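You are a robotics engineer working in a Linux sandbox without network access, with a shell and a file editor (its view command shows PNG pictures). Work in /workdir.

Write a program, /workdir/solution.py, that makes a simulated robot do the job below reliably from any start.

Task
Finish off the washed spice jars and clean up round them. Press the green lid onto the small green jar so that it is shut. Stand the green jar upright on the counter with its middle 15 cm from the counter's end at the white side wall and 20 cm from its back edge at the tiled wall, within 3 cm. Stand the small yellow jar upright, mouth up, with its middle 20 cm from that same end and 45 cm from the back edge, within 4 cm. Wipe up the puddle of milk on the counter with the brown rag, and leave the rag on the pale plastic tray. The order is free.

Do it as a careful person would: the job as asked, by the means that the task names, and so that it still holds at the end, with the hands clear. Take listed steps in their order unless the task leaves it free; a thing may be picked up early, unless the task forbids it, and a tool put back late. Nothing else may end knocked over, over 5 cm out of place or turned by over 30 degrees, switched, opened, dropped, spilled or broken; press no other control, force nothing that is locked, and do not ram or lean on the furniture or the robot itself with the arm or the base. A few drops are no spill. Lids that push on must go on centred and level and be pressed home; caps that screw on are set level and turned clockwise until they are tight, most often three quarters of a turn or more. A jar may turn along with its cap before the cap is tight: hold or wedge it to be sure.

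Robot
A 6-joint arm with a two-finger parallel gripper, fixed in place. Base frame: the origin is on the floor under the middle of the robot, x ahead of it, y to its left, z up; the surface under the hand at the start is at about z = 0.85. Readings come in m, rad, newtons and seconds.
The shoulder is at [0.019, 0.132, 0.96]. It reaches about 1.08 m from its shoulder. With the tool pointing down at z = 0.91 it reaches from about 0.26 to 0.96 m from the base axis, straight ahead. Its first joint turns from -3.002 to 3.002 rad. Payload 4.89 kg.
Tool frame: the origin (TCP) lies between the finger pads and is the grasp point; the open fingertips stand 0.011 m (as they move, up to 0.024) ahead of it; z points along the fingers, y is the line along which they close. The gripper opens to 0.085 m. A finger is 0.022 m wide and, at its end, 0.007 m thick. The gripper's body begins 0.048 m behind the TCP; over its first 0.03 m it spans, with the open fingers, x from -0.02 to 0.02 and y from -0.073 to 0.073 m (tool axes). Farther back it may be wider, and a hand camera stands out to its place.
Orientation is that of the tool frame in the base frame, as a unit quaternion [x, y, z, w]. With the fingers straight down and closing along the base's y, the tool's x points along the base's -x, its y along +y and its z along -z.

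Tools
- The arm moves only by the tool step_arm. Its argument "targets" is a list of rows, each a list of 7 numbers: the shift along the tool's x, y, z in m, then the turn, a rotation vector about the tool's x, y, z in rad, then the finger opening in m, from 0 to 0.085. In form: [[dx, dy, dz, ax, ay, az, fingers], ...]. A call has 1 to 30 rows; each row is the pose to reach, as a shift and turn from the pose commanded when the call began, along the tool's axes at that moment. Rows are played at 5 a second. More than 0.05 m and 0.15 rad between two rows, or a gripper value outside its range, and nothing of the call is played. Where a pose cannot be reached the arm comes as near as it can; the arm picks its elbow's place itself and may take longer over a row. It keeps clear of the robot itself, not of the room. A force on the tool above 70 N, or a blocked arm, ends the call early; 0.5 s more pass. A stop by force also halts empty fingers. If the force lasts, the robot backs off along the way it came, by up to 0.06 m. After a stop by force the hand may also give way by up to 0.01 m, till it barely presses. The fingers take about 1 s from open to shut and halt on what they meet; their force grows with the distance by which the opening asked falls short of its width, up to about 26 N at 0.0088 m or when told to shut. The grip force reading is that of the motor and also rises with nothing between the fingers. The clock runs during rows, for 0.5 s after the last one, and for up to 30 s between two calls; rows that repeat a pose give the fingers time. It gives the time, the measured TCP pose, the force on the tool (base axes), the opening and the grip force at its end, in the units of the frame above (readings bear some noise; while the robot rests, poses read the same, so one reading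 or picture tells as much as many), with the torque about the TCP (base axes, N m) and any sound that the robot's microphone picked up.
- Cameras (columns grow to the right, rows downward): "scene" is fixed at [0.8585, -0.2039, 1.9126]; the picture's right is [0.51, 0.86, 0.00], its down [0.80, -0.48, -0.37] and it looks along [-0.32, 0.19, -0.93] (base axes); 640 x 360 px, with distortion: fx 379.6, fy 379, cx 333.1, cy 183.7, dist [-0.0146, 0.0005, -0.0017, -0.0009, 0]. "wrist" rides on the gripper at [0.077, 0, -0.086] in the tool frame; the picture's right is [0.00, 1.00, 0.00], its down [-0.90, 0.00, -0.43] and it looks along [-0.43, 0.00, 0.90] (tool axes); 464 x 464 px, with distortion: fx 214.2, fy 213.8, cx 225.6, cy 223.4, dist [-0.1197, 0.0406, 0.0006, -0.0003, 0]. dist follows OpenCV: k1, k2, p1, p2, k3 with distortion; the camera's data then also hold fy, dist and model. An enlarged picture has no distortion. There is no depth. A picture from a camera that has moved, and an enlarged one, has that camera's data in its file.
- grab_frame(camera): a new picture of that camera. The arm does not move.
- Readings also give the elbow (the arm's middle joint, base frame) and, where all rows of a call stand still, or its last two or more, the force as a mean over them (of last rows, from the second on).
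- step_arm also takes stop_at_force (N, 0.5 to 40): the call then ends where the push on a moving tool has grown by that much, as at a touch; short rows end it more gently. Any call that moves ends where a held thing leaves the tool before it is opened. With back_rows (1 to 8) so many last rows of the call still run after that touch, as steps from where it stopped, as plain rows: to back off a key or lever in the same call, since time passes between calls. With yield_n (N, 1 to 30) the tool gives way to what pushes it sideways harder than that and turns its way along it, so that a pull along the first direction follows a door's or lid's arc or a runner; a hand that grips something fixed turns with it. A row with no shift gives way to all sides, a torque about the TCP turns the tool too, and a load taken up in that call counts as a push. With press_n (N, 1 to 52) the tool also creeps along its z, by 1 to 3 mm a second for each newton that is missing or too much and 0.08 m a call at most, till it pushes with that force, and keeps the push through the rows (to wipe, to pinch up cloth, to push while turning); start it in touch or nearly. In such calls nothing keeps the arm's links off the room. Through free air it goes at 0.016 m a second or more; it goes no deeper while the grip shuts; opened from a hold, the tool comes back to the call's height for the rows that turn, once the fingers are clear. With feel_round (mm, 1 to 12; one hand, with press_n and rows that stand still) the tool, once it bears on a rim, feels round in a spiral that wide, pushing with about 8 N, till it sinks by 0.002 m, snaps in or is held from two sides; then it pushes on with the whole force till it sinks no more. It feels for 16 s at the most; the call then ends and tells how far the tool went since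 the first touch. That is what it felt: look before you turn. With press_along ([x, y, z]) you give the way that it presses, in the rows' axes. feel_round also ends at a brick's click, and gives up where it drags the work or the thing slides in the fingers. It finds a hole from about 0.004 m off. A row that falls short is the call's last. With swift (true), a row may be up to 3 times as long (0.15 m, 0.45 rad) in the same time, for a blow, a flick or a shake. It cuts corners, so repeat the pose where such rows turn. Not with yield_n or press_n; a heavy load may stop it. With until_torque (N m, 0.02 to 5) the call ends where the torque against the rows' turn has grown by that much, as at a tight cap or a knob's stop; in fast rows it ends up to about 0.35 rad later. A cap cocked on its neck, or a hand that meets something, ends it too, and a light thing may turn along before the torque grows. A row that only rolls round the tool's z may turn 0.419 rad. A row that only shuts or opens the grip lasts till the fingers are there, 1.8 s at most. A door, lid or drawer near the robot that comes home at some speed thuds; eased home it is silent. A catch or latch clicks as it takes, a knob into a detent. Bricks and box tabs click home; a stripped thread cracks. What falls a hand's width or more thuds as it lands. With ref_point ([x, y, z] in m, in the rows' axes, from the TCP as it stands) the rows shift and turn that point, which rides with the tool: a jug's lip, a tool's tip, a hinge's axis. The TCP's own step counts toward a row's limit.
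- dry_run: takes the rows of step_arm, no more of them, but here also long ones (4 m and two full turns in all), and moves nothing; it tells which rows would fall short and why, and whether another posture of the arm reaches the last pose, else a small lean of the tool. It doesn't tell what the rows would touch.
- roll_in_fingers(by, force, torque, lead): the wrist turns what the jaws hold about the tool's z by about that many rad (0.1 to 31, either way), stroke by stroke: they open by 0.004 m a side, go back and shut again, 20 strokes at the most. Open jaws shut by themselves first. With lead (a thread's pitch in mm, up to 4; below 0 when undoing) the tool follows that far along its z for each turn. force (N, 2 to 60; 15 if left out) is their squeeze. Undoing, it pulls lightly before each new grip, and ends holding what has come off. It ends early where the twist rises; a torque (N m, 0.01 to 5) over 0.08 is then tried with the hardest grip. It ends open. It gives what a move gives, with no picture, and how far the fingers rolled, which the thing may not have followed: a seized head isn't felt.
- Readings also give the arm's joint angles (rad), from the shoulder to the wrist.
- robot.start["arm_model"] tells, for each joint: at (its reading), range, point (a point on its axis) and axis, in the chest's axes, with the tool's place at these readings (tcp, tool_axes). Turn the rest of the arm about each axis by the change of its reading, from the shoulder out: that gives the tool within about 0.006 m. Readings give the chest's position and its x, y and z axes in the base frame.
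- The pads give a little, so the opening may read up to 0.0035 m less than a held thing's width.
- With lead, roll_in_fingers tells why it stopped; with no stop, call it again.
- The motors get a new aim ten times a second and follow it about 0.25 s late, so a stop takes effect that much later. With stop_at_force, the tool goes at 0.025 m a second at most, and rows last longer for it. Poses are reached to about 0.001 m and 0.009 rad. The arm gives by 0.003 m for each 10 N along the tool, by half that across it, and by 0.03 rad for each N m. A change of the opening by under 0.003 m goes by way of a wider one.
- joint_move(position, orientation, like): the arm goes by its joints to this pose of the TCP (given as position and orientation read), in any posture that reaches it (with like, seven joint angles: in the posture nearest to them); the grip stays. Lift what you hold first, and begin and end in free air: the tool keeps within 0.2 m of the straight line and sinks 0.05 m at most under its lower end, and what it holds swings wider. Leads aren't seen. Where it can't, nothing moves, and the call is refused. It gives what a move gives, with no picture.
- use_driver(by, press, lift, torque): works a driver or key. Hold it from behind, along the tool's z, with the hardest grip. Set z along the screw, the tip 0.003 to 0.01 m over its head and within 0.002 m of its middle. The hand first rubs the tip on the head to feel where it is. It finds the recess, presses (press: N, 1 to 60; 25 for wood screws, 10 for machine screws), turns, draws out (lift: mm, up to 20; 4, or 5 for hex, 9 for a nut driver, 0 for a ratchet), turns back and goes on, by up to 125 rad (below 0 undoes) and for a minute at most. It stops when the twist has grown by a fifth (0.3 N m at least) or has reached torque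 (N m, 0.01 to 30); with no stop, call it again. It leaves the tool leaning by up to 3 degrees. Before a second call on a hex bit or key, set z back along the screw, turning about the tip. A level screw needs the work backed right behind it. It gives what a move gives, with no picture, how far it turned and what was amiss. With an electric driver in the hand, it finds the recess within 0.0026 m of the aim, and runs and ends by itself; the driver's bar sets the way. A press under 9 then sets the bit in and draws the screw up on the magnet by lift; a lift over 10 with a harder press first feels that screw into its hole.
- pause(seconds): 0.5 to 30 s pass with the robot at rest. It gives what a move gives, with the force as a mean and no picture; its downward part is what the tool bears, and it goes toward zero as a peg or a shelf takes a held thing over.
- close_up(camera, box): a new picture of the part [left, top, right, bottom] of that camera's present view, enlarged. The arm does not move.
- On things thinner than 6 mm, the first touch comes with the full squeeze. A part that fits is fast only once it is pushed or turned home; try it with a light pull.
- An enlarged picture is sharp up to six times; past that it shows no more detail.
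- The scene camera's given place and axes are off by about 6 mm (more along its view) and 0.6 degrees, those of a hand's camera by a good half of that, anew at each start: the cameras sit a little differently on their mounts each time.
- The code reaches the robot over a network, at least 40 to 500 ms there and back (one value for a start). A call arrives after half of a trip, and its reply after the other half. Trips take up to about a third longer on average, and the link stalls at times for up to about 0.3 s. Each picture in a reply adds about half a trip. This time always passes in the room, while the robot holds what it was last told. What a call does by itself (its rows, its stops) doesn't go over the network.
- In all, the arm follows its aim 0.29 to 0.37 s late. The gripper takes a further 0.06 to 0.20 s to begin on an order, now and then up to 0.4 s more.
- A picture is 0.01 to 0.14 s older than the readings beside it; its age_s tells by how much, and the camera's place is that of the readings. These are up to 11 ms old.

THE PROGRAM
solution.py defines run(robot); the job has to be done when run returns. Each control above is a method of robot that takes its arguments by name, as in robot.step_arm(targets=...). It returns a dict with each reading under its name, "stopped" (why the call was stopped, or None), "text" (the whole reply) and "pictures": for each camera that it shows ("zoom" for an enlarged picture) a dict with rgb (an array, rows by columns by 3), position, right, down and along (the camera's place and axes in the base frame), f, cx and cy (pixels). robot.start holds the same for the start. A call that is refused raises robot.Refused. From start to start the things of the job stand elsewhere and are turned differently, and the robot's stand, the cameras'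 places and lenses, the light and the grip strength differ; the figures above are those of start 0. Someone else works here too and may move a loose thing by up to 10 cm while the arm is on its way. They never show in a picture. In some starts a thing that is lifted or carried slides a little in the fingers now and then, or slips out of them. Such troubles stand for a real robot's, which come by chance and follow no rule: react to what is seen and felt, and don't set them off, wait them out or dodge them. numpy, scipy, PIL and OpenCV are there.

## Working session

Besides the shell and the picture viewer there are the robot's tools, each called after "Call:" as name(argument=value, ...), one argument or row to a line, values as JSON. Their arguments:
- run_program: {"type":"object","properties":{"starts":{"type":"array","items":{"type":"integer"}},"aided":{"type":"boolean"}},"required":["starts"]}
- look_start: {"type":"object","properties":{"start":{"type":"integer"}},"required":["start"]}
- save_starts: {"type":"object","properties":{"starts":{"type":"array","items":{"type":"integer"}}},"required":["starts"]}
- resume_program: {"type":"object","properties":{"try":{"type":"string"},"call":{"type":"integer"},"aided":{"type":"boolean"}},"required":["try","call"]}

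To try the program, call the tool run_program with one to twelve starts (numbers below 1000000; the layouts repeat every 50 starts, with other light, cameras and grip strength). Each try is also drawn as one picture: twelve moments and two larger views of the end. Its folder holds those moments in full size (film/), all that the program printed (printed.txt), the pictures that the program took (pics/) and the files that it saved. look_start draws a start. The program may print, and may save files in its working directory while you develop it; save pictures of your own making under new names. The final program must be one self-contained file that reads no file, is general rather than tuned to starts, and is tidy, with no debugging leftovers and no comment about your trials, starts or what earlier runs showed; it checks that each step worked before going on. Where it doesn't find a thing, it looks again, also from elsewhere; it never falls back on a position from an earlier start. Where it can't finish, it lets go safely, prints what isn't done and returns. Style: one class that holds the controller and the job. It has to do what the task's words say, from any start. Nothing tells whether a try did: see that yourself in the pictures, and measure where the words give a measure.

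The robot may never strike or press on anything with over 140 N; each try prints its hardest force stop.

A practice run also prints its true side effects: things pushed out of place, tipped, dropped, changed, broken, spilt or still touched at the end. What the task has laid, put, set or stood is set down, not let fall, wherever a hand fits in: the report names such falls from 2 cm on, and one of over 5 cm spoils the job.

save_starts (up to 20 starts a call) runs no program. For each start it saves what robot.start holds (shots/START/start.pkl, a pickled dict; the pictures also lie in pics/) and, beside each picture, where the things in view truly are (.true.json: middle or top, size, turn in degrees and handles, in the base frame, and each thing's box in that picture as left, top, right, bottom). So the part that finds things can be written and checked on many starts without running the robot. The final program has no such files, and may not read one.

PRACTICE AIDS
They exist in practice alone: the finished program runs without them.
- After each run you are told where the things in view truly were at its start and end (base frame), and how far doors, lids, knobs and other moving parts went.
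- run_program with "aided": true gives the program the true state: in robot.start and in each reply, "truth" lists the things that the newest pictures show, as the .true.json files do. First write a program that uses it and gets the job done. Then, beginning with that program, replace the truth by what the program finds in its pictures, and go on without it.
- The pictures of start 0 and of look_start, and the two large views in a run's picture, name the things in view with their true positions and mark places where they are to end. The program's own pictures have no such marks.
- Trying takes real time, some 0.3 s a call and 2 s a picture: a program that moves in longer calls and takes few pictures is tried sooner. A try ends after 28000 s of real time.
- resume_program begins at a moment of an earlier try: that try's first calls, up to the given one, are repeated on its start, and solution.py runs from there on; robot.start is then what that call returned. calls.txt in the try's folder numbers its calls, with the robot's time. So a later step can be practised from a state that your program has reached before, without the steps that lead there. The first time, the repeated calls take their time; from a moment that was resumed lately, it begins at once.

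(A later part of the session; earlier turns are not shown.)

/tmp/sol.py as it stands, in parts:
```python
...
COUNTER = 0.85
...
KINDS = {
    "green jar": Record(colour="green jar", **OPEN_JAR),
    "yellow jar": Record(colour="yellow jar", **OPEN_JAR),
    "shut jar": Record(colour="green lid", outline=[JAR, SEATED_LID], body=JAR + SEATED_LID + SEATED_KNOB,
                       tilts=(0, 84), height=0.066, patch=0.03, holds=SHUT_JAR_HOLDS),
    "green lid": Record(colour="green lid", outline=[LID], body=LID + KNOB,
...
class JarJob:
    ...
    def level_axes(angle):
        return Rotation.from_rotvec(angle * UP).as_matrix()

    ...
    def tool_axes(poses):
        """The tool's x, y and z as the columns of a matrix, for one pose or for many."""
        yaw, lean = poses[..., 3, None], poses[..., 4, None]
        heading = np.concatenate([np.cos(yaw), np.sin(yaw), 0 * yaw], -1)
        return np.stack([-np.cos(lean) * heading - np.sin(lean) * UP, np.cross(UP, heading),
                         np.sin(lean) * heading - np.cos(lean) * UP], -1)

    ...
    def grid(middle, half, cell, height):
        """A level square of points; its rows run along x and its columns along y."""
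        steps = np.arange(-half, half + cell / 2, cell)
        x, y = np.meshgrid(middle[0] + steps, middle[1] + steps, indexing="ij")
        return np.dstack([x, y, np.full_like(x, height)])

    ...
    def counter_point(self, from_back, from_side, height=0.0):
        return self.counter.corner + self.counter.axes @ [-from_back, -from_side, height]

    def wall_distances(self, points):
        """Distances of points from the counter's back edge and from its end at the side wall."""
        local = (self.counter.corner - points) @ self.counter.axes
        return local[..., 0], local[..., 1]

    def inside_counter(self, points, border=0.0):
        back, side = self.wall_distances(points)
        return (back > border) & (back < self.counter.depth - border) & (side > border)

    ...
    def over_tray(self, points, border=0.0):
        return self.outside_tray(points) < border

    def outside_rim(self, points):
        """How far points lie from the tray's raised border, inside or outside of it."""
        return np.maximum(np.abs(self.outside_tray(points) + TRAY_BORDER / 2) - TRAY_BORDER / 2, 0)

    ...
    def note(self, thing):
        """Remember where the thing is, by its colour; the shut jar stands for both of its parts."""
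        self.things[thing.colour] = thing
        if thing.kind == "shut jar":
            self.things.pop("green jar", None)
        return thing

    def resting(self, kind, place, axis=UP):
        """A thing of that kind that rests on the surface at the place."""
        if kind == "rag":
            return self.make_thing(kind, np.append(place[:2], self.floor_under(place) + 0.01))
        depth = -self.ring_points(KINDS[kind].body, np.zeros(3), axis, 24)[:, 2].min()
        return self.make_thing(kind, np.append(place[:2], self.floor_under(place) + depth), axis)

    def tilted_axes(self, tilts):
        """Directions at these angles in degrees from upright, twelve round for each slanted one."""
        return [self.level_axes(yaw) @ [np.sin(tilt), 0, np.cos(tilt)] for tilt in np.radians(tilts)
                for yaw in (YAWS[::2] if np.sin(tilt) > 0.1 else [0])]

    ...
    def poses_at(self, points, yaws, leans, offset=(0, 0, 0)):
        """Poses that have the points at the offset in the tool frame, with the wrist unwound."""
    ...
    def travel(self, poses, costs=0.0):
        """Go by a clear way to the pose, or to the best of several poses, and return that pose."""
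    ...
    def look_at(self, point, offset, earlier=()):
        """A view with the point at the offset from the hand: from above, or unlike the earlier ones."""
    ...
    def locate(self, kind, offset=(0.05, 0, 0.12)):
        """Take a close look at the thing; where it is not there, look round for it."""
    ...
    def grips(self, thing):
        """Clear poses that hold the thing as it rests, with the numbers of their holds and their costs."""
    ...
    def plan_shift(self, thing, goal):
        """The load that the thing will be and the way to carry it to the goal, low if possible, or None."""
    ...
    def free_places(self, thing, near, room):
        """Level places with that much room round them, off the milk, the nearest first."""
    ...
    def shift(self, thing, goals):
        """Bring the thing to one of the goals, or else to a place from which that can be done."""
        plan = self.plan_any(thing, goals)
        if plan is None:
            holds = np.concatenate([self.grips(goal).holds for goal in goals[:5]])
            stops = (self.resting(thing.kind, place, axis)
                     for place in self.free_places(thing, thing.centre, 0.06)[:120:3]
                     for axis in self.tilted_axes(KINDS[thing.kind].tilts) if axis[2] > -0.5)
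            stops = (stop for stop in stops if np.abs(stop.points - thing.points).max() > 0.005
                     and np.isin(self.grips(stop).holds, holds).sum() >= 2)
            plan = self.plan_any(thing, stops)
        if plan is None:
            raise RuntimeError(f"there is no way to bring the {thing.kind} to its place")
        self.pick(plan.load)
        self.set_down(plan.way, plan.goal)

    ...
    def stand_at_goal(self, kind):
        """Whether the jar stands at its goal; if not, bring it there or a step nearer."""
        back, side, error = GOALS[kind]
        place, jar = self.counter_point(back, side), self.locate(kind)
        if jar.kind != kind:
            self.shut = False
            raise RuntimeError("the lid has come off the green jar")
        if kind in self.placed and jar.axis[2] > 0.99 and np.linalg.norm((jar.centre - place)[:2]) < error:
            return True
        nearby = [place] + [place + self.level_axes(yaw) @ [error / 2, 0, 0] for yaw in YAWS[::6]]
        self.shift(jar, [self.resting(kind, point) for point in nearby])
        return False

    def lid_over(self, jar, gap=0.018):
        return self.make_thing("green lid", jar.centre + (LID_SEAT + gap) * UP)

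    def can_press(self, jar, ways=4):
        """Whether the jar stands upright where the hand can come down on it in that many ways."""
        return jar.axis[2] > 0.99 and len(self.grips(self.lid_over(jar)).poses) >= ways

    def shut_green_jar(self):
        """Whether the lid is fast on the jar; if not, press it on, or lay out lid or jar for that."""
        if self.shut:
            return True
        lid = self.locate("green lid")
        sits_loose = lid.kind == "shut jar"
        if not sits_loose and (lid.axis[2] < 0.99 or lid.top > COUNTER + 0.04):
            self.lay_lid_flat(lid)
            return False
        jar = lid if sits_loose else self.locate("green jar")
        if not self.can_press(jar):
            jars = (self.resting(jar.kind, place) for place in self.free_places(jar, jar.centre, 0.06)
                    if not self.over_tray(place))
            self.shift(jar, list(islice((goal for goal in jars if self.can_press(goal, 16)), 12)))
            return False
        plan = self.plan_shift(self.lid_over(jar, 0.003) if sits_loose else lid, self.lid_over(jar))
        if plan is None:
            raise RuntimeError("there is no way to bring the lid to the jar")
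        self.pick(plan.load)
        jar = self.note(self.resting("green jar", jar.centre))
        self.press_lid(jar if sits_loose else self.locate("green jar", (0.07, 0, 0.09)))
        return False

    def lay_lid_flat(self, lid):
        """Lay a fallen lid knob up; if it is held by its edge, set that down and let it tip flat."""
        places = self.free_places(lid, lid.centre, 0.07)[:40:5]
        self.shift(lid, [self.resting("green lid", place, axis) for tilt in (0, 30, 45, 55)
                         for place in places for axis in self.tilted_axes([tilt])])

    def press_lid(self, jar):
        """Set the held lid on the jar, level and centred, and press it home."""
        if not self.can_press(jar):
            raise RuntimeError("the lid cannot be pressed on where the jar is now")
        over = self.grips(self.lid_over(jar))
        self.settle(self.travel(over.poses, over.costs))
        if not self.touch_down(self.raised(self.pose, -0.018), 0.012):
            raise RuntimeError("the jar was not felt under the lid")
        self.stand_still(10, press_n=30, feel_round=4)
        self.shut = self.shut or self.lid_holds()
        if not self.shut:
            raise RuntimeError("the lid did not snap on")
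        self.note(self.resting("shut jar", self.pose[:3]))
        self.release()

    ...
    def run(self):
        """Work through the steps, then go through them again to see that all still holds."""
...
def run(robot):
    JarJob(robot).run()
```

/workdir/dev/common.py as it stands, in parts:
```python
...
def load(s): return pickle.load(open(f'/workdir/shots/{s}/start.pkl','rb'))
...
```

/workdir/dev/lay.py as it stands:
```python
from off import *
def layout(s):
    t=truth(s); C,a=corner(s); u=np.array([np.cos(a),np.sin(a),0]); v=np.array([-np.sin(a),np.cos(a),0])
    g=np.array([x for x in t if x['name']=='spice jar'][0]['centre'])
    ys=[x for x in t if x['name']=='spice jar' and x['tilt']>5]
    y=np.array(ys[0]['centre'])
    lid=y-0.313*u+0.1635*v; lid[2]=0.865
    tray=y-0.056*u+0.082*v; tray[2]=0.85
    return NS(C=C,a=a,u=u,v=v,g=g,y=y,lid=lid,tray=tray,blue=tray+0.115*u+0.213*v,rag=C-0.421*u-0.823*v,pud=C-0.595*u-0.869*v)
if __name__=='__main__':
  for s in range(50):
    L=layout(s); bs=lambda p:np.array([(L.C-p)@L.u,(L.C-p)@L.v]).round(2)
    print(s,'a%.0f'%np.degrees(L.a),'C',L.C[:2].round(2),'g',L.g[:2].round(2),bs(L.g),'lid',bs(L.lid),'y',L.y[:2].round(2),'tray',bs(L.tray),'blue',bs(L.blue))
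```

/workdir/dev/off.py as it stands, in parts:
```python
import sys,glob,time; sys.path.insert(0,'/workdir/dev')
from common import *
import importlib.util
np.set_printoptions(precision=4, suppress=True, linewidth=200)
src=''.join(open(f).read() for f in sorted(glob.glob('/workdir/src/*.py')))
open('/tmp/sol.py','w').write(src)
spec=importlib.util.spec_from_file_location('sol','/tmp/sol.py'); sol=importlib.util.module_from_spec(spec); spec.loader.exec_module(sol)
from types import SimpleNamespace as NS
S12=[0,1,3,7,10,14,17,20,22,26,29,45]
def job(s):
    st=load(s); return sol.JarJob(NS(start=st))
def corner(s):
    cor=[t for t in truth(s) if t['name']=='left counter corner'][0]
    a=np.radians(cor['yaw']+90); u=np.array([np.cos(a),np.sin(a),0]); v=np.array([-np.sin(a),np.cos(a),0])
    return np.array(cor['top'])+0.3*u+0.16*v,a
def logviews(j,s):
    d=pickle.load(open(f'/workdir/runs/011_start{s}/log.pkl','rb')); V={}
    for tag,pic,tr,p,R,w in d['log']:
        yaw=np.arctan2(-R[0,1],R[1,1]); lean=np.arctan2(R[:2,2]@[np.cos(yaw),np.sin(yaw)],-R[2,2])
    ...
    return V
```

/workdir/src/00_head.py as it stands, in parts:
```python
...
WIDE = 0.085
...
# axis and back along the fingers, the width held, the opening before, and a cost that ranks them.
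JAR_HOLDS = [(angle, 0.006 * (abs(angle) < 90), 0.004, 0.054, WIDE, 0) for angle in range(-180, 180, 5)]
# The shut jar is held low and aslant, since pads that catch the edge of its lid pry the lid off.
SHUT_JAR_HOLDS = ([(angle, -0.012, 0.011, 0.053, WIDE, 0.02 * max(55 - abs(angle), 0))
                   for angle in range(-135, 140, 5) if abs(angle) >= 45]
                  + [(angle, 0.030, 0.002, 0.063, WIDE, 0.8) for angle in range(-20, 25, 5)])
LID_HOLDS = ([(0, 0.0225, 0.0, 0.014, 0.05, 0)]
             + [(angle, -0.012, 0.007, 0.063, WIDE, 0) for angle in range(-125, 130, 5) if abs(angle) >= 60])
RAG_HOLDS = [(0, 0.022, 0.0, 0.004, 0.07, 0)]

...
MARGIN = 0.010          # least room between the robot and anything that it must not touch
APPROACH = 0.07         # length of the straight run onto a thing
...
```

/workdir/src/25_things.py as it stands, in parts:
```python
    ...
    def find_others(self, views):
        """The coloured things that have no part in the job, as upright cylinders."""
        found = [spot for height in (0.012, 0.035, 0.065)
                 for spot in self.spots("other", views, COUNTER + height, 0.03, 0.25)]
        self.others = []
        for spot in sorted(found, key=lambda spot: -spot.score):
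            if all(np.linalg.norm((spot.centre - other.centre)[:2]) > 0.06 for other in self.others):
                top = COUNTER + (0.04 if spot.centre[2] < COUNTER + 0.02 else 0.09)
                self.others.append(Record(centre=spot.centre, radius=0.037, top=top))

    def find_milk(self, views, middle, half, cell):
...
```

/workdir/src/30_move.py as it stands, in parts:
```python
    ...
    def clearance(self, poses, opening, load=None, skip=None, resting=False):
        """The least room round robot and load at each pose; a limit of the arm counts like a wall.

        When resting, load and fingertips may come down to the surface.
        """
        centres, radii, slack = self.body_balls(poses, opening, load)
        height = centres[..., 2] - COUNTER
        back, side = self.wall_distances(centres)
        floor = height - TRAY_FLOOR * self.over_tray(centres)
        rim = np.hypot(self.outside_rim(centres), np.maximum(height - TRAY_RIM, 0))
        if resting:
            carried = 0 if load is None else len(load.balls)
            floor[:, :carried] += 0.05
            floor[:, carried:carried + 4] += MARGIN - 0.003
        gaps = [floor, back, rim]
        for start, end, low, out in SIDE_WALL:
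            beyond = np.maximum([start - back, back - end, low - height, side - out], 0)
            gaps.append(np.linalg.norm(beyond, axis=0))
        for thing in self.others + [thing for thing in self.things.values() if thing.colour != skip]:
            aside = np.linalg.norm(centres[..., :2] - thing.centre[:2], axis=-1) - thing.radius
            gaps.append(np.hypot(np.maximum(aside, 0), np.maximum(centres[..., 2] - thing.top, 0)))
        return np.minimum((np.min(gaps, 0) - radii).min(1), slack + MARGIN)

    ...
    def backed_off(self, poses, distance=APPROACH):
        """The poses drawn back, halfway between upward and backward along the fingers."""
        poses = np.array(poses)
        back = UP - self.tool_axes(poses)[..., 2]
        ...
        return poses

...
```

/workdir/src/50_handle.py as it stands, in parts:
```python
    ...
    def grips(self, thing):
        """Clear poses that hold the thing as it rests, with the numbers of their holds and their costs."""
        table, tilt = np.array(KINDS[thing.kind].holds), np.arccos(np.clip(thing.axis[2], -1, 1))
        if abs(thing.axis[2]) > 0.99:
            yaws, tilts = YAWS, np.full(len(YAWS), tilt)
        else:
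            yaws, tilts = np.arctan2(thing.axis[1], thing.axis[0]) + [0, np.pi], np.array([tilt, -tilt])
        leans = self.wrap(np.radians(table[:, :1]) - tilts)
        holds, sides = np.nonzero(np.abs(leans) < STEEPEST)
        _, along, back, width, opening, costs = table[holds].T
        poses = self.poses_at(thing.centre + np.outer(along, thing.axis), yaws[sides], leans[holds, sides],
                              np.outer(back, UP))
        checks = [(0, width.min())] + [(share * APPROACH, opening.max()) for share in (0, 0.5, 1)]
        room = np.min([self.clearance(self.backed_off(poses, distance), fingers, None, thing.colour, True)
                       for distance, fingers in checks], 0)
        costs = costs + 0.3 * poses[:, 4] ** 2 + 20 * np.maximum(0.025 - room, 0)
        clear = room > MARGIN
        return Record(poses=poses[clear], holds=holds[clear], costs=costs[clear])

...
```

```bash
cd /workdir && python3 - <<'E'
s=open('src/60_job.py').read()
a=s.index('    def shut_green_jar('); b=s.index('    def press_lid(')
s=s[:a]+'''    def shut_green_jar(self):
        """Whether the lid is fast on the jar; if not, press it on, or lay out lid or jar for that."""
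        if self.shut:
            return True
        lid = self.locate("green lid")
        sits_loose = lid.kind == "shut jar"
        if not sits_loose and (lid.axis[2] < 0.99 or lid.top > COUNTER + 0.04):
            if not self.lay_lid_flat(lid):
                self.stand_apart(self.locate("green jar"), lid)
            return False
        jar = lid if sits_loose else self.locate("green jar")
        in_hand = self.lid_over(jar, 0.003) if sits_loose else lid
        if self.can_press(jar) and (plan := self.plan_shift(in_hand, self.lid_over(jar))):
            self.pick(plan.load)
            jar = self.note(self.resting("green jar", jar.centre))
            self.press_lid(jar if sits_loose else self.locate("green jar", (0.07, 0, 0.09)))
        else:
            self.stand_apart(jar, lid)
        return False

    def lay_lid_flat(self, lid):
        """Lay a fallen lid knob up, if there is a way; held by its edge, it is set on edge to tip flat."""
        places = self.free_places(lid, lid.centre, 0.07)[:40:5]
        return self.shift(lid, [self.resting("green lid", place, axis) for tilt in (0, 30, 45, 55)
                                for place in places for axis in self.tilted_axes([tilt])])

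    def stand_apart(self, jar, lid):
        """Stand the green jar on the open counter, with room for the hand round it and round the lid."""
        goals = (self.resting(jar.kind, place) for place in self.free_places(jar, jar.centre, 0.06)
                 if not self.over_tray(place) and np.linalg.norm((place - lid.centre)[:2]) > 0.15)
        if not self.shift(jar, list(islice((goal for goal in goals if self.can_press(goal, 16)), 12))):
            raise RuntimeError("there is no way to bring the lid and the green jar together")

'''+s[b:]
s=s.replace('''        self.shift(jar, [self.resting(kind, point) for point in nearby])
        return False
''','''        if not self.shift(jar, [self.resting(kind, point) for point in nearby]):
            raise RuntimeError(f"there is no way to bring the {kind} to its place")
        return False
''')
open('src/60_job.py','w').write(s)
def sub(path, old, new):
    s=open(path).read(); assert s.count(old)==1,(path,old,s.count(old)); open(path,'w').write(s.replace(old,new))
sub('src/50_handle.py','''        if plan is None:
            raise RuntimeError(f"there is no way to bring the {thing.kind} to its place")
        self.pick(plan.load)
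        self.set_down(plan.way, plan.goal)
''','''        if plan:
            self.pick(plan.load)
            self.set_down(plan.way, plan.goal)
        return plan is not None
''')
sub('src/50_handle.py','''"""Bring the thing to one of the goals, or else to a place from which that can be done."""''','''"""Bring the thing to one of the goals, or to a place from which that can be done; whether it could."""''')
E
cat > dev/sim.py <<'E'
# offline run of the whole job's planning, with the robot and the cameras faked
from lay import *
import sys,io,contextlib
def fake(s):
    j=job(s); L=layout(s)
    j.robot.dry_run=lambda targets:{}; j.robot.Refused=KeyError
    j.counter=NS(corner=L.C,axes=j.level_axes(L.a),angle=L.a,depth=0.8)
    j.tray=NS(centre=L.tray,half=np.array([0.146,0.184]),axes=j.level_axes(L.a-0.05))
    az=L.a+np.radians(-16)
    j.things={'green jar':j.resting('green jar',L.g),'green lid':j.resting('green lid',L.lid),'rag':j.resting('rag',L.rag),'yellow jar':j.resting('yellow jar',L.y,j.level_axes(az)@[0.9993,0,0.037])}
    j.others=[NS(centre=L.blue,radius=.037,top=.94),NS(centre=L.tray+0.039*L.u+0.108*L.v,radius=.037,top=.89)]
    j.milk=j.grid(L.pud,0.04,0.004,0.85).reshape(-1,3)
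    j.reading=dict(grip_width=0.085); j.out=''
    def go(p): j.pose=np.array(p,float); j.axes=j.tool_axes(j.pose)
    go(sol.ASIDE)
    def move(w,step=None,**o): go(w[-1]); return False
    j.move=move
    def touch(p,d,force=3): go(p); return True
    j.touch_down=touch; j.snap=lambda c='wrist':None; j.still_there=lambda t:True; j.get_bearings=lambda:True
    def still(n,**o):
        if 'feel_round' in o: j.shut=True; j.out+=' press'
    j.stand_still=still
    def fingers(o): j.opening=o; j.reading['grip_width']=o or j.w
    j.set_fingers=fingers
    pick=j.pick
    def pk(load): j.w=load.width; j.out+=' %s(y%d l%d)'%(load.kind.split()[0][0].upper()+load.kind.split()[-1][0],*np.degrees(load.pose[3:]-[L.a,0])); pick(load)
    j.pick=pk
    sd=j.set_down
    def set_down(way,goal):
        if len(way)>2: j.out+='>(y%d l%d h%.3f)'%(*np.degrees(way[-1][3:]-[L.a,0]),way[1][2]-0.88)+('' if goal.axis[2]>.9 else 'LIE%d'%np.degrees(np.arccos(goal.axis[2])))
        sd(way,goal)
        if goal.kind=='green lid' and goal.axis[2]>0: j.note(j.resting(goal.kind,goal.centre))
    j.set_down=set_down
    def examine(kind,offset):
        t=j.things[sol.KINDS[kind].colour]; j.look_at(np.append(t.centre[:2],.85+sol.KINDS[kind].height),offset); return t
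    j.examine=examine
    def left(middle):
        for lean in (-0.25, 0.2): j.travel(j.poses_at(middle, sol.YAWS, lean, (0.1, 0, 0.2)))
        return np.empty((0,3))
    j.milk_left=left
    return j,L
def upset(j,L,mode,rng):
    yaw=rng.uniform(0,2*np.pi)
    def ax(tilt): return j.level_axes(yaw)@[np.sin(np.radians(tilt)),0,np.cos(np.radians(tilt))]
    def near(t,c,room,n): P=j.free_places(t,c,room)[:n]; return P[rng.integers(len(P))]
    if mode=='flip': t=j.things['green lid']; p=near(t,L.g+rng.uniform()*(L.lid-L.g),.035,12); j.note(j.resting('green lid',p,ax(142)))
    elif mode=='tipgreen': t=j.things['green jar']; p=near(t,L.g,.045,25); j.note(j.resting('green jar',p,ax(88)))
    elif mode=='tipshut':
        del j.things['green lid']; j.shut=True; t=j.things['green jar']; p=near(t,L.g+rng.uniform()*(j.counter_point(.2,.15)-L.g),.05,6); j.note(j.resting('shut jar',p,ax(84)))
    elif mode=='tipyellow': t=j.things['yellow jar']; p=near(t,L.y+rng.uniform()*(j.counter_point(.45,.2)-L.y),.045,6); j.note(j.resting('yellow jar',p,ax(88)))
    elif mode.startswith('move'):
        t=j.things[{'g':'green jar','l':'green lid','y':'yellow jar','r':'rag'}[mode[4]]]
        for _ in range(200):
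            d=rng.uniform(0,2*np.pi); p=t.centre+rng.uniform(.04,.1)*np.array([np.cos(d),np.sin(d),0]); n=j.resting(t.kind,p,t.axis)
            if j.inside_counter(n.points).all() and j.wall_distances(p)[1]>.06 and j.outside_rim(n.points).min()>0 and all(np.linalg.norm((p-o.centre)[:2])>o.radius+n.radius for o in j.others+[o for o in j.things.values() if o is not t]): break
        j.note(n)
    else: return ''
    return '[%s at %s yaw%d]'%(mode,np.round(j.wall_distances(p),2),np.degrees(yaw-L.a))
if __name__=='__main__':
    mode=sys.argv[1]; 
    for s in eval(sys.argv[2]):
        j,L=fake(s%50); t=time.time(); u=upset(j,L,mode,np.random.default_rng(s)); f=io.StringIO()
        with contextlib.redirect_stdout(f): j.run()
        txt=f.getvalue().strip().split('\n')
        print(s,u,j.out[:230],'OK' if txt[-1]=='The job is done.' else 'FAIL',sorted(set(txt[:-1])) or '','%.0fs'%(time.time()-t),flush=True)
E
cd dev; sed -i "s#^open('/tmp/sol.py','w').write(src)#import os; P='/tmp/sol%d.py'%os.getpid(); open(P,'w').write(src)#; s#spec_from_file_location('sol','/tmp/sol.py')#spec_from_file_location('sol',P)#" off.py; (timeout 570 python3 sim.py none "range(0,50,2)" > /tmp/o0.txt 2>&1 & timeout 570 python3 sim.py none "range(1,50,2)" > /tmp/o1.txt 2>&1; wait); sort -n /tmp/o0.txt /tmp/o1.txt | cut -c1-260
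```

```text
0   Gl(y-45 l0) press Sj(y15 l45)>(y15 l45 h0.033) Yj(y-15 l-2)>(y0 l-2 h0.025)LIE88 Yj(y0 l-38)>(y0 l49 h0.079) OK  12s
1   Gl(y-45 l0) press Sj(y0 l45)>(y0 l45 h0.018) Yj(y-15 l-2)>(y119 l-2 h0.025)LIE88 Yj(y119 l-47)>(y135 l40 h0.079) OK  6s
2   Gl(y-45 l0) press Sj(y-134 l-54)>(y-135 l-54 h0.016) Yj(y-15 l2)>(y119 l2 h0.025)LIE88 Yj(y119 l-47)>(y135 l40 h0.054) OK  3s
3   Gl(y-45 l0) press Sj(y0 l-54)>(y-75 l-54 h0.016) Yj(y-16 l-47)>(y-14 l40 h0.053) OK  10s
4   Gj(y45 l20)>(y44 l20 h0.032) Gl(y29 l0) press Sj(y-104 l-49)>(y-104 l-49 h0.072) Yj(y-15 l-2)>(y0 l-2 h0.025)LIE88 Yj(y-180 l32)>(y-149 l-54 h0.079) OK  18s
5   Gl(y-45 l0) press Sj(y0 l45)>(y0 l45 h0.018) Yj(y-16 l-2)>(y119 l-2 h0.025)LIE88 Yj(y119 l-47)>(y135 l40 h0.079) OK  5s
6   Gj(y60 l20)>(y60 l20 h0.032) Gl(y-30 l0) press Sj(y-150 l-49)>(y-150 l-49 h0.017) Yj(y-15 l-2)>(y30 l-2 h0.025)LIE88 Yj(y-150 l38)>(y-150 l-49 h0.079) OK  15s
7   Gl(y-45 l0) press Sj(y-120 l-54)>(y-134 l-54 h0.016) Yj(y-16 l2)>(y119 l2 h0.025)LIE88 Yj(y119 l-47)>(y135 l40 h0.054) OK  3s
8   Gl(y-45 l0) press Sj(y-120 l-54)>(y-90 l-54 h0.016) Yj(y-15 l-2)>(y0 l-2 h0.025)LIE88 Yj(y-180 l32)>(y-149 l-54 h0.079) OK  4s
9   Gl(y-45 l0) press Sj(y-164 l-54)>(y-149 l-54 h0.016) Yj(y-16 l-2)>(y119 l-2 h0.025)LIE88 Yj(y119 l-47)>(y74 l40 h0.054) OK  3s
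10   Gl(y-45 l0) press Sj(y-135 l-54)>(y-149 l-54 h0.016) Yj(y-196 l27)>(y-134 l-59 h0.079) OK  3s
11   Gl(y-45 l0) press Sj(y-90 l-49)>(y-89 l-49 h0.072) Yj(y-15 l-47)>(y-15 l40 h0.053) OK  9s
12   Gl(y-45 l0) press Sj(y0 l45)>(y0 l45 h0.018) Yj(y-16 l-2)>(y119 l-2 h0.025)LIE88 Yj(y119 l-47)>(y44 l40 h0.054) OK  4s
13   Gj(y75 l24)>(y74 l24 h0.032) Gl(y15 l0) press Sj(y44 l0)>(y44 l0 h0.054) Yj(y-15 l-2)>(y0 l-2 h0.025)LIE88 Yj(y0 l-38)>(y0 l49 h0.079) OK  4s
14   Gl(y-45 l0) press Sj(y-135 l-54)>(y-135 l-54 h0.016) Yj(y-15 l2)>(y119 l2 h0.025)LIE88 Yj(y119 l-47)>(y135 l40 h0.054) OK  3s
15   Gl(y-45 l0) press Sj(y-89 l-54)>(y-90 l-54 h0.031) Yj(y-16 l-2)>(y0 l-2 h0.025)LIE88 Yj(y-179 l32)>(y-134 l-54 h0.079) OK  3s
16   Gj(y-90 l-20)>(y-89 l-20 h0.032) Gl(y-150 l0) press Sj(y-105 l-15)>(y-135 l-15 h0.054) Yj(y-16 l-2)>(y119 l-2 h0.025)LIE88 Yj(y119 l-47)>(y89 l40 h0.079) OK  3s
17   Gj(y90 l35)>(y90 l35 h0.031) Gl(y29 l0) press Sj(y59 l9)>(y59 l9 h0.084) Yj(y-16 l-2)>(y29 l-2 h0.025)LIE88 Yj(y-150 l32)>(y-89 l-54 h0.079) OK  8s
18   Gl(y-45 l0) press Sj(y-104 l-54)>(y-89 l-54 h0.016) Yj(y-196 l-2)>(y-180 l-2 h0.025)LIE88 Yj(y-180 l38)>(y-149 l-49 h0.079) OK  2s
19   Gl(y-45 l0) press Sj(y-150 l-54)>(y-149 l-54 h0.016) Yj(y-16 l2)>(y119 l2 h0.025)LIE88 Yj(y119 l-47)>(y75 l40 h0.054) OK  3s
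20   Gj(y-135 l-4)>(y-135 l-4 h0.032) Gl(y-135 l0) press Sj(y-134 l-54)>(y-135 l-54 h0.016) Yj(y-15 l12)>(y89 l12 h0.024)LIE88 Yj(y90 l-43)>(y90 l45 h0.054) OK  3s
21   Gl(y0 l0) press Sj(y-135 l-54)>(y-150 l-54 h0.016) Yj(y-16 l-2)>(y119 l-2 h0.025)LIE88 Yj(y119 l-47)>(y75 l40 h0.054) OK  3s
22   Gl(y0 l0) press Sj(y0 l-54)>(y-90 l-54 h0.016) Yj(y-15 l-47)>(y-14 l40 h0.053) OK  5s
23   Gl(y-45 l0) press Sj(y0 l45)>(y0 l45 h0.018) Yj(y-15 l-2)>(y119 l-2 h0.025)LIE88 Yj(y119 l-47)>(y135 l40 h0.079) OK  4s
24   Gl(y-60 l0) press Sj(y0 l-4)>(y0 l-4 h0.054) Yj(y-16 l-2)>(y0 l-2 h0.025)LIE88 Yj(y-179 l38)>(y-105 l-49 h0.079) OK  8s
25   Gl(y-45 l0) press Sj(y0 l45)>(y0 l45 h0.018) Yj(y-15 l2)>(y119 l2 h0.025)LIE88 Yj(y119 l-47)>(y75 l40 h0.054) OK  3s
26   Gl(y-45 l0) press Sj(y-135 l-49)>(y-104 l-49 h0.032) Yj(y-16 l-47)>(y-14 l40 h0.053) OK  4s
27   Gl(y-45 l0) press Sj(y-135 l-54)>(y-135 l-54 h0.016) Yj(y-15 l-2)>(y119 l-2 h0.025)LIE88 Yj(y119 l-47)>(y135 l40 h0.054) OK  2s
28   Gl(y-45 l0) press Sj(y0 l45)>(y0 l45 h0.018) Yj(y-16 l-2)>(y119 l-2 h0.025)LIE88 Yj(y119 l-47)>(y44 l40 h0.054) OK  5s
29   Gl(y-45 l0) press Sj(y-105 l-54)>(y-89 l-54 h0.071) Yj(y-16 l-47)>(y-14 l40 h0.053) OK  12s
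30   Gl(y-45 l0) press Sj(y-104 l-49)>(y-75 l-49 h0.017) Yj(y-16 l-47)>(y-14 l40 h0.078) OK  11s
31   Gl(y-45 l0) press Sj(y-104 l-49)>(y-104 l-49 h0.072) Yj(y-16 l-37)>(y-15 l49 h0.054) OK  7s
32   Gl(y0 l0) press Sj(y-135 l-54)>(y-149 l-54 h0.016) Yj(y-15 l-2)>(y119 l-2 h0.025)LIE88 Yj(y119 l-47)>(y89 l40 h0.054) OK  3s
33   Gl(y-45 l0) press Sj(y-150 l-54)>(y-149 l-54 h0.016) Yj(y-16 l-2)>(y119 l-2 h0.025)LIE88 Yj(y119 l-47)>(y135 l40 h0.054) OK  3s
34   Gl(y-45 l0) press Sj(y-89 l-49)>(y-90 l-49 h0.072) Yj(y-15 l-42)>(y-14 l45 h0.054) OK  9s
35   Gl(y-45 l0) press Sj(y-135 l-54)>(y-89 l-54 h0.016) Yj(y-15 l-2)>(y0 l-2 h0.025)LIE88 Yj(y-180 l32)>(y-150 l-54 h0.079) OK  3s
36   Gl(y-45 l0) press Sj(y-134 l-54)>(y-134 l-54 h0.016) Yj(y-16 l-2)>(y119 l-2 h0.025)LIE88 Yj(y119 l-47)>(y135 l40 h0.054) OK  3s
37   Gl(y-45 l0) press Sj(y0 l45)>(y0 l45 h0.018) Yj(y-15 l-2)>(y119 l-2 h0.025)LIE88 Yj(y119 l-47)>(y59 l40 h0.054) OK  3s
38   Gj(y59 l20)>(y59 l20 h0.032) Gl(y-30 l0) press Sj(y-149 l-54)>(y-150 l-54 h0.016) Yj(y-16 l-2)>(y29 l-2 h0.025)LIE88 Yj(y-149 l32)>(y-149 l-54 h0.079) OK  5s
39   Gl(y-45 l0) press Sj(y14 l45)>(y14 l45 h0.018) Yj(y-15 l-2)>(y119 l-2 h0.025)LIE88 Yj(y119 l-47)>(y75 l40 h0.054) OK  4s
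40   Gl(y-45 l0) press Sj(y-90 l-49)>(y-90 l-49 h0.017) Yj(y-15 l-2)>(y119 l-2 h0.025)LIE88 Yj(y119 l-47)>(y119 l40 h0.079) OK  5s
41   Gl(y-45 l0) press Sj(y15 l-54)>(y-74 l-54 h0.016) Yj(y-16 l-42)>(y-14 l45 h0.079) OK  8s
42   Gl(y-45 l0) press Sj(y-44 l-54)>(y-90 l-54 h0.031) Yj(y-15 l-2)>(y0 l-2 h0.025)LIE88 Yj(y-179 l32)>(y-149 l-54 h0.079) OK  4s
43   Gl(y-45 l0) press Sj(y-134 l-54)>(y-89 l-54 h0.016) Yj(y-16 l-37)>(y-14 l49 h0.079) OK  2s
44   Gl(y-45 l0) press Sj(y0 l45)>(y0 l45 h0.018) Yj(y-16 l-2)>(y119 l-2 h0.025)LIE88 Yj(y119 l-47)>(y59 l40 h0.054) OK  3s
45   Gj(y90 l35)>(y90 l35 h0.031) Gl(y45 l0) press Sj(y-135 l-20)>(y-135 l-20 h0.069) Yj(y-15 l-2)>(y119 l-2 h0.025)LIE88 Yj(y119 l-47)>(y90 l40 h0.079) OK  4s
46   Gl(y-45 l0) press Sj(y0 l45)>(y0 l45 h0.018) Yj(y-15 l-2)>(y119 l-2 h0.025)LIE88 Yj(y119 l-47)>(y105 l40 h0.079) OK  6s
47   Gj(y-44 l-15)>(y-44 l-15 h0.032) Gl(y0 l0) press Sj(y-149 l-54)>(y-150 l-54 h0.016) Yj(y-16 l2)>(y119 l2 h0.025)LIE88 Yj(y119 l-47)>(y74 l40 h0.054) OK  4s
48   Gl(y-45 l0) press Sj(y-149 l-49)>(y-149 l-49 h0.017) Yj(y-16 l2)>(y119 l2 h0.025)LIE88 Yj(y119 l-47)>(y75 l40 h0.054) OK  3s
49   Gl(y-45 l0) press Sj(y0 l45)>(y0 l45 h0.018) Yj(y-16 l-2)>(y119 l-2 h0.025)LIE88 Yj(y119 l-47)>(y135 l40 h0.079) OK  5s
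```

```bash
cd /workdir/dev && export OMP_NUM_THREADS=1 OPENBLAS_NUM_THREADS=1; ( (for m in moveg movey flip tipgreen; do python3 sim.py $m "range(100,150)"; done) > /tmp/o0.txt 2>&1 & (for m in movel mover tipyellow tipshut; do python3 sim.py $m "range(100,150)"; done) > /tmp/o1.txt 2>&1; wait); cat /tmp/o0.txt /tmp/o1.txt | wc -l
```

```text
Still running in the background as job /tmp/bash_jobs.1000/4fe1289e59b8 (pid 4978).
```

```bash
cat /tmp/o0.txt /tmp/o1.txt | wc -l; cat /tmp/bash_jobs.1000/4fe1289e59b8/rc 2>/dev/null; cat /tmp/o0.txt /tmp/o1.txt | grep -E "FAIL|Trouble|Error" | sed -E 's/\] .*(OK|FAIL)/] \1/' | cut -c1-220
```

```text
194
116 [moveg at [0.31 0.17] FAIL ['Trouble: there is no clear way for the arm.'] 39s
117 [moveg at [0.47 0.07] FAIL ['Trouble: there is no way to bring the lid and the green jar together.'] 258s
100 [movey at [0.44 0.62] FAIL ['Trouble: there is no way to bring the yellow jar to its place.'] 167s
108 [movey at [0.41 0.62] FAIL ['Trouble: there is no way to bring the yellow jar to its place.'] 149s
111 [movey at [0.4  0.53] FAIL ['Trouble: there is no way to bring the yellow jar to its place.'] 116s
113 [movey at [0.27 0.55] FAIL ['Trouble: there is no way to bring the yellow jar to its place.'] 107s
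115 [movey at [0.36 0.62] FAIL ['Trouble: there is no way to bring the yellow jar to its place.'] 105s
116 [movey at [0.27 0.55] FAIL ['Trouble: there is no way to bring the yellow jar to its place.'] 109s
116 [mover at [0.35 0.89] FAIL ['Trouble: the rag is out of reach.'] 4s
101 [tipyellow at [0.35 0.48] FAIL ['Trouble: there is no clear way for the arm.', 'Trouble: there is no way to bring the yellow jar to its place.'] 163s
108 [tipyellow at [0.49 0.4 ] FAIL ['Trouble: there is no clear way for the arm.', 'Trouble: there is no way to bring the yellow jar to its place.'] 164s
109 [tipyellow at [0.45 0.26] FAIL ['Trouble: there is no way to bring the yellow jar to its place.'] 122s
115 [tipyellow at [0.42 0.26] FAIL ['Trouble: there is no way to bring the yellow jar to its place.'] 105s
122 [tipyellow at [0.46 0.47] FAIL ['Trouble: there is no clear way for the arm.', 'Trouble: there is no way to bring the yellow jar to its place.'] 117s
124 [tipyellow at [0.37 0.21] FAIL ['Trouble: there is no way to bring the yellow jar to its place.'] 125s
```

```bash
kill -- -$(cat /tmp/bash_jobs.1000/4fe1289e59b8/pid); cd /workdir/dev && export OMP_NUM_THREADS=1; cat > /tmp/t3.py <<'E'
import sys; sys.path.insert(0,'/workdir/dev')
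from sim import *
H=np.array(sol.JAR_HOLDS)
for mode,s in [('movey',x) for x in (100,108,111,113,115,116)]+[('tipyellow',x) for x in (101,108,109,115,122,124)]:
    j,L=fake(s%50); u=upset(j,L,mode,np.random.default_rng(s)); del j.things['green lid']; j.note(j.resting('shut jar',j.counter_point(.2,.15)))
    y=j.things['yellow jar']; g=j.grips(y); o=j.others; j.others=[]; g2=j.grips(y); j.others=o; t=j.tray; j.tray=None; g3=j.grips(y); j.tray=t
    f=lambda g:(len(g.holds),)+((H[g.holds,0].min(),H[g.holds,0].max()) if len(g.holds) else ())
    print(s,u,'rim %.3f'%j.outside_rim(y.points).min(),'others',[round(float(np.linalg.norm((x.centre-y.centre)[:2])),3) for x in o],'grips',f(g),'no others',f(g2),'no tray',f(g3))
E
python3 /tmp/t3.py; grep -n "moved\|has been" -r ../runs/*/printed.txt | head
```

```text
100 [movey at [0.44 0.62] yaw300] rim 0.007 others [0.344, 0.225] grips (0,) no others (0,) no tray (36, np.float64(-145.0), np.float64(135.0))
108 [movey at [0.41 0.62] yaw308] rim 0.006 others [0.342, 0.225] grips (0,) no others (0,) no tray (34, np.float64(-145.0), np.float64(135.0))
111 [movey at [0.4  0.53] yaw55] rim 0.005 others [0.239, 0.159] grips (0,) no others (0,) no tray (18, np.float64(50.0), np.float64(135.0))
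113 [movey at [0.27 0.55] yaw25] rim 0.009 others [0.296, 0.209] grips (0,) no others (0,) no tray (15, np.float64(65.0), np.float64(135.0))
115 [movey at [0.36 0.62] yaw252] rim 0.001 others [0.334, 0.229] grips (0,) no others (0,) no tray (16, np.float64(60.0), np.float64(135.0))
116 [movey at [0.27 0.55] yaw62] rim 0.008 others [0.317, 0.228] grips (0,) no others (0,) no tray (11, np.float64(85.0), np.float64(135.0))
101 [tipyellow at [0.35 0.48] yaw339] rim 0.078 others [0.218, 0.09] grips (0,) no others (13, np.float64(65.0), np.float64(125.0)) no tray (0,)
108 [tipyellow at [0.49 0.4 ] yaw308] rim 0.020 others [0.197, 0.086] grips (0,) no others (42, np.float64(-140.0), np.float64(130.0)) no tray (0,)
109 [tipyellow at [0.45 0.26] yaw195] rim 0.034 others [0.26, 0.226] grips (0,) no others (0,) no tray (42, np.float64(-145.0), np.float64(125.0))
115 [tipyellow at [0.42 0.26] yaw252] rim 0.017 others [0.109, 0.135] grips (0,) no others (34, np.float64(-120.0), np.float64(120.0)) no tray (0,)
122 [tipyellow at [0.46 0.47] yaw342] rim 0.023 others [0.194, 0.082] grips (0,) no others (35, np.float64(-140.0), np.float64(135.0)) no tray (0,)
124 [tipyellow at [0.37 0.21] yaw282] rim 0.013 others [0.091, 0.128] grips (0,) no others (27, np.float64(-105.0), np.float64(105.0)) no tray (0,)
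../runs/016_start12/printed.txt:2:Trouble: the green lid has been moved.
../runs/016_start12/printed.txt:4:Trouble: the shut jar has been moved.
../runs/016_start12/printed.txt:6:Trouble: the yellow jar has been moved.
../runs/016_start12/printed.txt:8:Trouble: the rag has been moved.
../runs/016_start18/printed.txt:2:Trouble: the green jar has been moved.
```

```bash
cd /workdir && python3 - <<'E'
def sub(path, old, new):
    s=open(path).read(); assert s.count(old)==1,(path,old,s.count(old)); open(path,'w').write(s.replace(old,new))
sub('src/00_head.py','''JAR_HOLDS = [(angle, 0.006 * (abs(angle) < 90), 0.004, 0.054, WIDE, 0) for angle in range(-180, 180, 5)]
''','''# The costly holds are shallow and narrow, for tight places.
JAR_HOLDS = ([(angle, 0.006 * (abs(angle) < 90), 0.004, 0.054, WIDE, 0) for angle in range(-180, 180, 5)]
             + [(angle, 0.0, 0.015, 0.054, 0.07, 2) for angle in range(-180, 180, 10)])
''')
sub('src/00_head.py','''                  + [(angle, 0.030,''','''                  + [(angle, -0.012, 0.016, 0.053, 0.072, 2) for angle in range(-120, 130, 10) if abs(angle) >= 50]
                  + [(angle, 0.030,''')
sub('src/00_head.py','RAG_HOLDS = [(0, 0.022, 0.0, 0.004, 0.07, 0)]','RAG_HOLDS = [(angle, 0.022, 0.0, 0.004, 0.07, abs(angle) / 10) for angle in (0, -12, 12, -24, 24)]')
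sub('src/50_handle.py','''        checks = [(0, width.min())] + [(share * APPROACH, opening.max()) for share in (0, 0.5, 1)]
        room = np.min([self.clearance(self.backed_off(poses, distance), fingers, None, thing.colour, True)
                       for distance, fingers in checks], 0)
''','''        room = np.full(len(poses), np.inf)
        for wide in np.unique(opening):
            same = opening == wide
            for distance, fingers in ((0, width[same].min()), (0, wide), (APPROACH / 2, wide), (APPROACH, wide)):
                here = self.clearance(self.backed_off(poses[same], distance), fingers, None, thing.colour, True)
                room[same] = np.minimum(room[same], here)
''')
sub('src/30_move.py','''            floor[:, carried:carried + 4] += MARGIN - 0.003
''','''            for gap in floor, rim:
                gap[:, carried:carried + 4] += MARGIN - 0.003
''')
sub('src/25_things.py','''        """The coloured things that have no part in the job, as upright cylinders."""''','''        """The coloured things that have no part in the job: a jar as one cylinder, a lid as two."""''')
sub('src/25_things.py','''                top = COUNTER + (0.04 if spot.centre[2] < COUNTER + 0.02 else 0.09)
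                self.others.append(Record(centre=spot.centre, radius=0.037, top=top))
''','''                low = spot.centre[2] < COUNTER + 0.02
                for radius, height in ((0.037, 0.018), (0.018, 0.038)) if low else ((0.037, 0.09),):
                    self.others.append(Record(centre=spot.centre, radius=radius, top=COUNTER + height))
''')
sub('dev/sim.py',"NS(centre=L.tray+0.039*L.u+0.108*L.v,radius=.037,top=.89)]","NS(centre=L.tray+0.039*L.u+0.108*L.v,radius=.037,top=.868),NS(centre=L.tray+0.039*L.u+0.108*L.v,radius=.018,top=.888)]")
sub('dev/sim.py',"*np.degrees(load.pose[3:]-[L.a,0])); pick(load)","*np.degrees(load.pose[3:]-[L.a,0]))+'T'*(0.06<load.opening<0.08); pick(load)")
sub('dev/sim.py',"with contextlib.redirect_stdout(f): j.run()","""with contextlib.redirect_stdout(f):
            pur=j.pursue
            def pursue(step):
                n=[0]
                def st():
                    if f.getvalue().count('Trouble')>=2: raise SystemExit
                    return step()
                return pur(st)
            j.pursue=pursue
            try: j.run()
            except SystemExit: print('x')""")
E
grep -h "others" runs/01[456]*/log.txt | sed 's/.*others//; s/milk.*//' | grep -o "top=[0-9.]*" | sort | uniq -c; grep -h "others" runs/015*/log.txt | sed 's/.*others//; s/milk.*//' | head -5
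cd dev; export OMP_NUM_THREADS=1 OPENBLAS_NUM_THREADS=1; python3 /tmp/t3.py | sed 's/np.float64//g'; (timeout 400 python3 sim.py none "range(0,50,2)" > /tmp/o0.txt 2>&1 & timeout 400 python3 sim.py none "range(1,50,2)" > /tmp/o1.txt 2>&1; wait); sort -n /tmp/o0.txt /tmp/o1.txt | grep -E "T|FAIL" | cut -c1-200
```

```text
     85 top=0.890
    141 top=0.940
 ['<centre=[ 0.638 -0.8    0.862] top=0.890>', '<centre=[0.906 0.112 0.915] top=0.940>', '<centre=[ 1.026 -0.4    0.862] top=0.890>', '<centre=[ 0.682 -0.884  0.915] top=0.940>', '<centre=[0.83  0.004 0.862] top=0.890>', '<centre=[ 0.762 -0.884  0.885] top=0.940>'] 
 ['<centre=[ 0.586 -0.724  0.915] top=0.940>', '<centre=[ 0.59  -0.796  0.862] top=0.890>', '<centre=[0.95  0.108 0.915] top=0.940>', '<centre=[ 1.074 -0.4    0.862] top=0.890>', '<centre=[0.87  0.004 0.862] top=0.890>', '<centre=[ 0.614 -0.856  0.885] top=0.940>'] 
 ['<centre=[0.782 0.108 0.915] top=0.940>', '<centre=[ 0.638 -0.8    0.862] top=0.890>', '<centre=[ 0.902 -0.4    0.862] top=0.890>', '<centre=[ 0.678 -0.884  0.885] top=0.940>', '<centre=[0.71  0.008 0.862] top=0.890>', '<centre=[ 0.638 -0.732  0.915] top=0.940>'] 
 ['<centre=[ 0.634 -0.764  0.885] top=0.940>', '<centre=[0.806 0.112 0.915] top=0.940>', '<centre=[ 0.922 -0.396  0.915] top=0.940>', '<centre=[0.734 0.008 0.862] top=0.890>', '<centre=[ 0.662 -0.884  0.885] top=0.940>'] 
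 ['<centre=[ 0.5895 -0.7961  0.862 ] top=0.890>', '<centre=[0.9575 0.1119 0.915 ] top=0.940>', '<centre=[ 1.0775 -0.4001  0.862 ] top=0.890>', '<centre=[ 0.6295 -0.8801  0.885 ] top=0.940>', '<centre=[0.8775 0.0039 0.862 ] top=0.890>', '<centre=[ 0.5935 -0.7361  0.915 ] top=0.940>', '<centre=[ 0.7415 -0.8801  0.862 ] top=0.890>'] 
100 [movey at [0.44 0.62] yaw300] rim 0.007 others [0.344, 0.225, 0.225] grips (16, (-130.0), (130.0)) no others (16, (-130.0), (130.0)) no tray (54, (-145.0), (140.0))
108 [movey at [0.41 0.62] yaw308] rim 0.006 others [0.342, 0.225, 0.225] grips (16, (-130.0), (130.0)) no others (16, (-130.0), (130.0)) no tray (52, (-145.0), (140.0))
111 [movey at [0.4  0.53] yaw55] rim 0.005 others [0.239, 0.159, 0.159] grips (2, (80.0), (90.0)) no others (2, (80.0), (90.0)) no tray (28, (50.0), (140.0))
113 [movey at [0.27 0.55] yaw25] rim 0.009 others [0.296, 0.209, 0.209] grips (2, (80.0), (90.0)) no others (2, (80.0), (90.0)) no tray (23, (65.0), (140.0))
115 [movey at [0.36 0.62] yaw252] rim 0.001 others [0.334, 0.229, 0.229] grips (8, (60.0), (130.0)) no others (8, (60.0), (130.0)) no tray (25, (60.0), (140.0))
116 [movey at [0.27 0.55] yaw62] rim 0.008 others [0.317, 0.228, 0.228] grips (1, (90.0), (90.0)) no others (1, (90.0), (90.0)) no tray (17, (85.0), (140.0))
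101 [tipyellow at [0.35 0.48] yaw339] rim 0.078 others [0.218, 0.09, 0.09] grips (7, (70.0), (130.0)) no others (20, (65.0), (130.0)) no tray (8, (70.0), (140.0))
108 [tipyellow at [0.49 0.4 ] yaw308] rim 0.020 others [0.197, 0.086, 0.086] grips (31, (-140.0), (130.0)) no others (64, (-140.0), (130.0)) no tray (35, (-150.0), (140.0))
109 [tipyellow at [0.45 0.26] yaw195] rim 0.034 others [0.26, 0.226, 0.226] grips (18, (-140.0), (120.0)) no others (18, (-140.0), (120.0)) no tray (63, (-145.0), (125.0))
115 [tipyellow at [0.42 0.26] yaw252] rim 0.017 others [0.109, 0.135, 0.135] grips (6, (-50.0), (50.0)) no others (53, (-120.0), (120.0)) no tray (7, (-50.0), (50.0))
122 [tipyellow at [0.46 0.47] yaw342] rim 0.023 others [0.194, 0.082, 0.082] grips (26, (-110.0), (110.0)) no others (53, (-140.0), (140.0)) no tray (26, (-110.0), (110.0))
124 [tipyellow at [0.37 0.21] yaw282] rim 0.013 others [0.091, 0.128, 0.128] grips (0,) no others (42, (-105.0), (105.0)) no tray (0,)
```

```bash
cd /workdir/dev && export OMP_NUM_THREADS=1 OPENBLAS_NUM_THREADS=1; cat /tmp/o0.txt /tmp/o1.txt | grep -c OK; ( (for m in movey moveg; do timeout 280 python3 sim.py $m "range(100,150)"; done) > /tmp/o0.txt 2>&1 & (for m in mover tipyellow; do timeout 280 python3 sim.py $m "range(100,150)"; done) > /tmp/o1.txt 2>&1; wait); cat /tmp/o0.txt /tmp/o1.txt | awk '{print $2}' | sort | uniq -c; cat /tmp/o0.txt /tmp/o1.txt | grep -E "FAIL|Trouble|Error" | cut -c1-320
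```

```text
50
     35 [moveg
     46 [mover
     34 [movey
     34 [tipyellow
119 [movey at [0.17 0.57] yaw344]  Gl(y-45 l0) press Sj(y-150 l-54)>(y-149 l-54 h0.016) FAIL ['Trouble: there is no way to bring the yellow jar to its place.'] 38s
132 [movey at [0.17 0.64] yaw51]  Gl(y0 l0) press Sj(y-135 l-54)>(y-149 l-54 h0.016) FAIL ['Trouble: there is no way to bring the yellow jar to its place.'] 29s
116 [moveg at [0.31 0.17] yaw62]  Gl(y-59 l0)>(y-59 l0 h0.060) Gl(y-59 l0)>(y-59 l0 h0.060) FAIL ['Trouble: there is no clear way for the arm.'] 2s
117 [moveg at [0.47 0.07] yaw315]  FAIL ['Trouble: there is no way to bring the lid and the green jar together.'] 59s
124 [tipyellow at [0.37 0.21] yaw282]  Gl(y-45 l0) press Sj(y0 l0)>(y0 l0 h0.144) FAIL ['Trouble: there is no way to bring the yellow jar to its place.'] 51s
126 [tipyellow at [0.45 0.13] yaw2]  Gl(y-45 l0) press Sj(y-105 l-49)>(y-104 l-49 h0.072) FAIL ['Trouble: there is no way to bring the yellow jar to its place.'] 41s
131 [tipyellow at [0.3  0.35] yaw232]  Gl(y-45 l0) press Sj(y-104 l-49)>(y-104 l-49 h0.072) FAIL ['Trouble: there is no way to bring the yellow jar to its place.'] 38s
```

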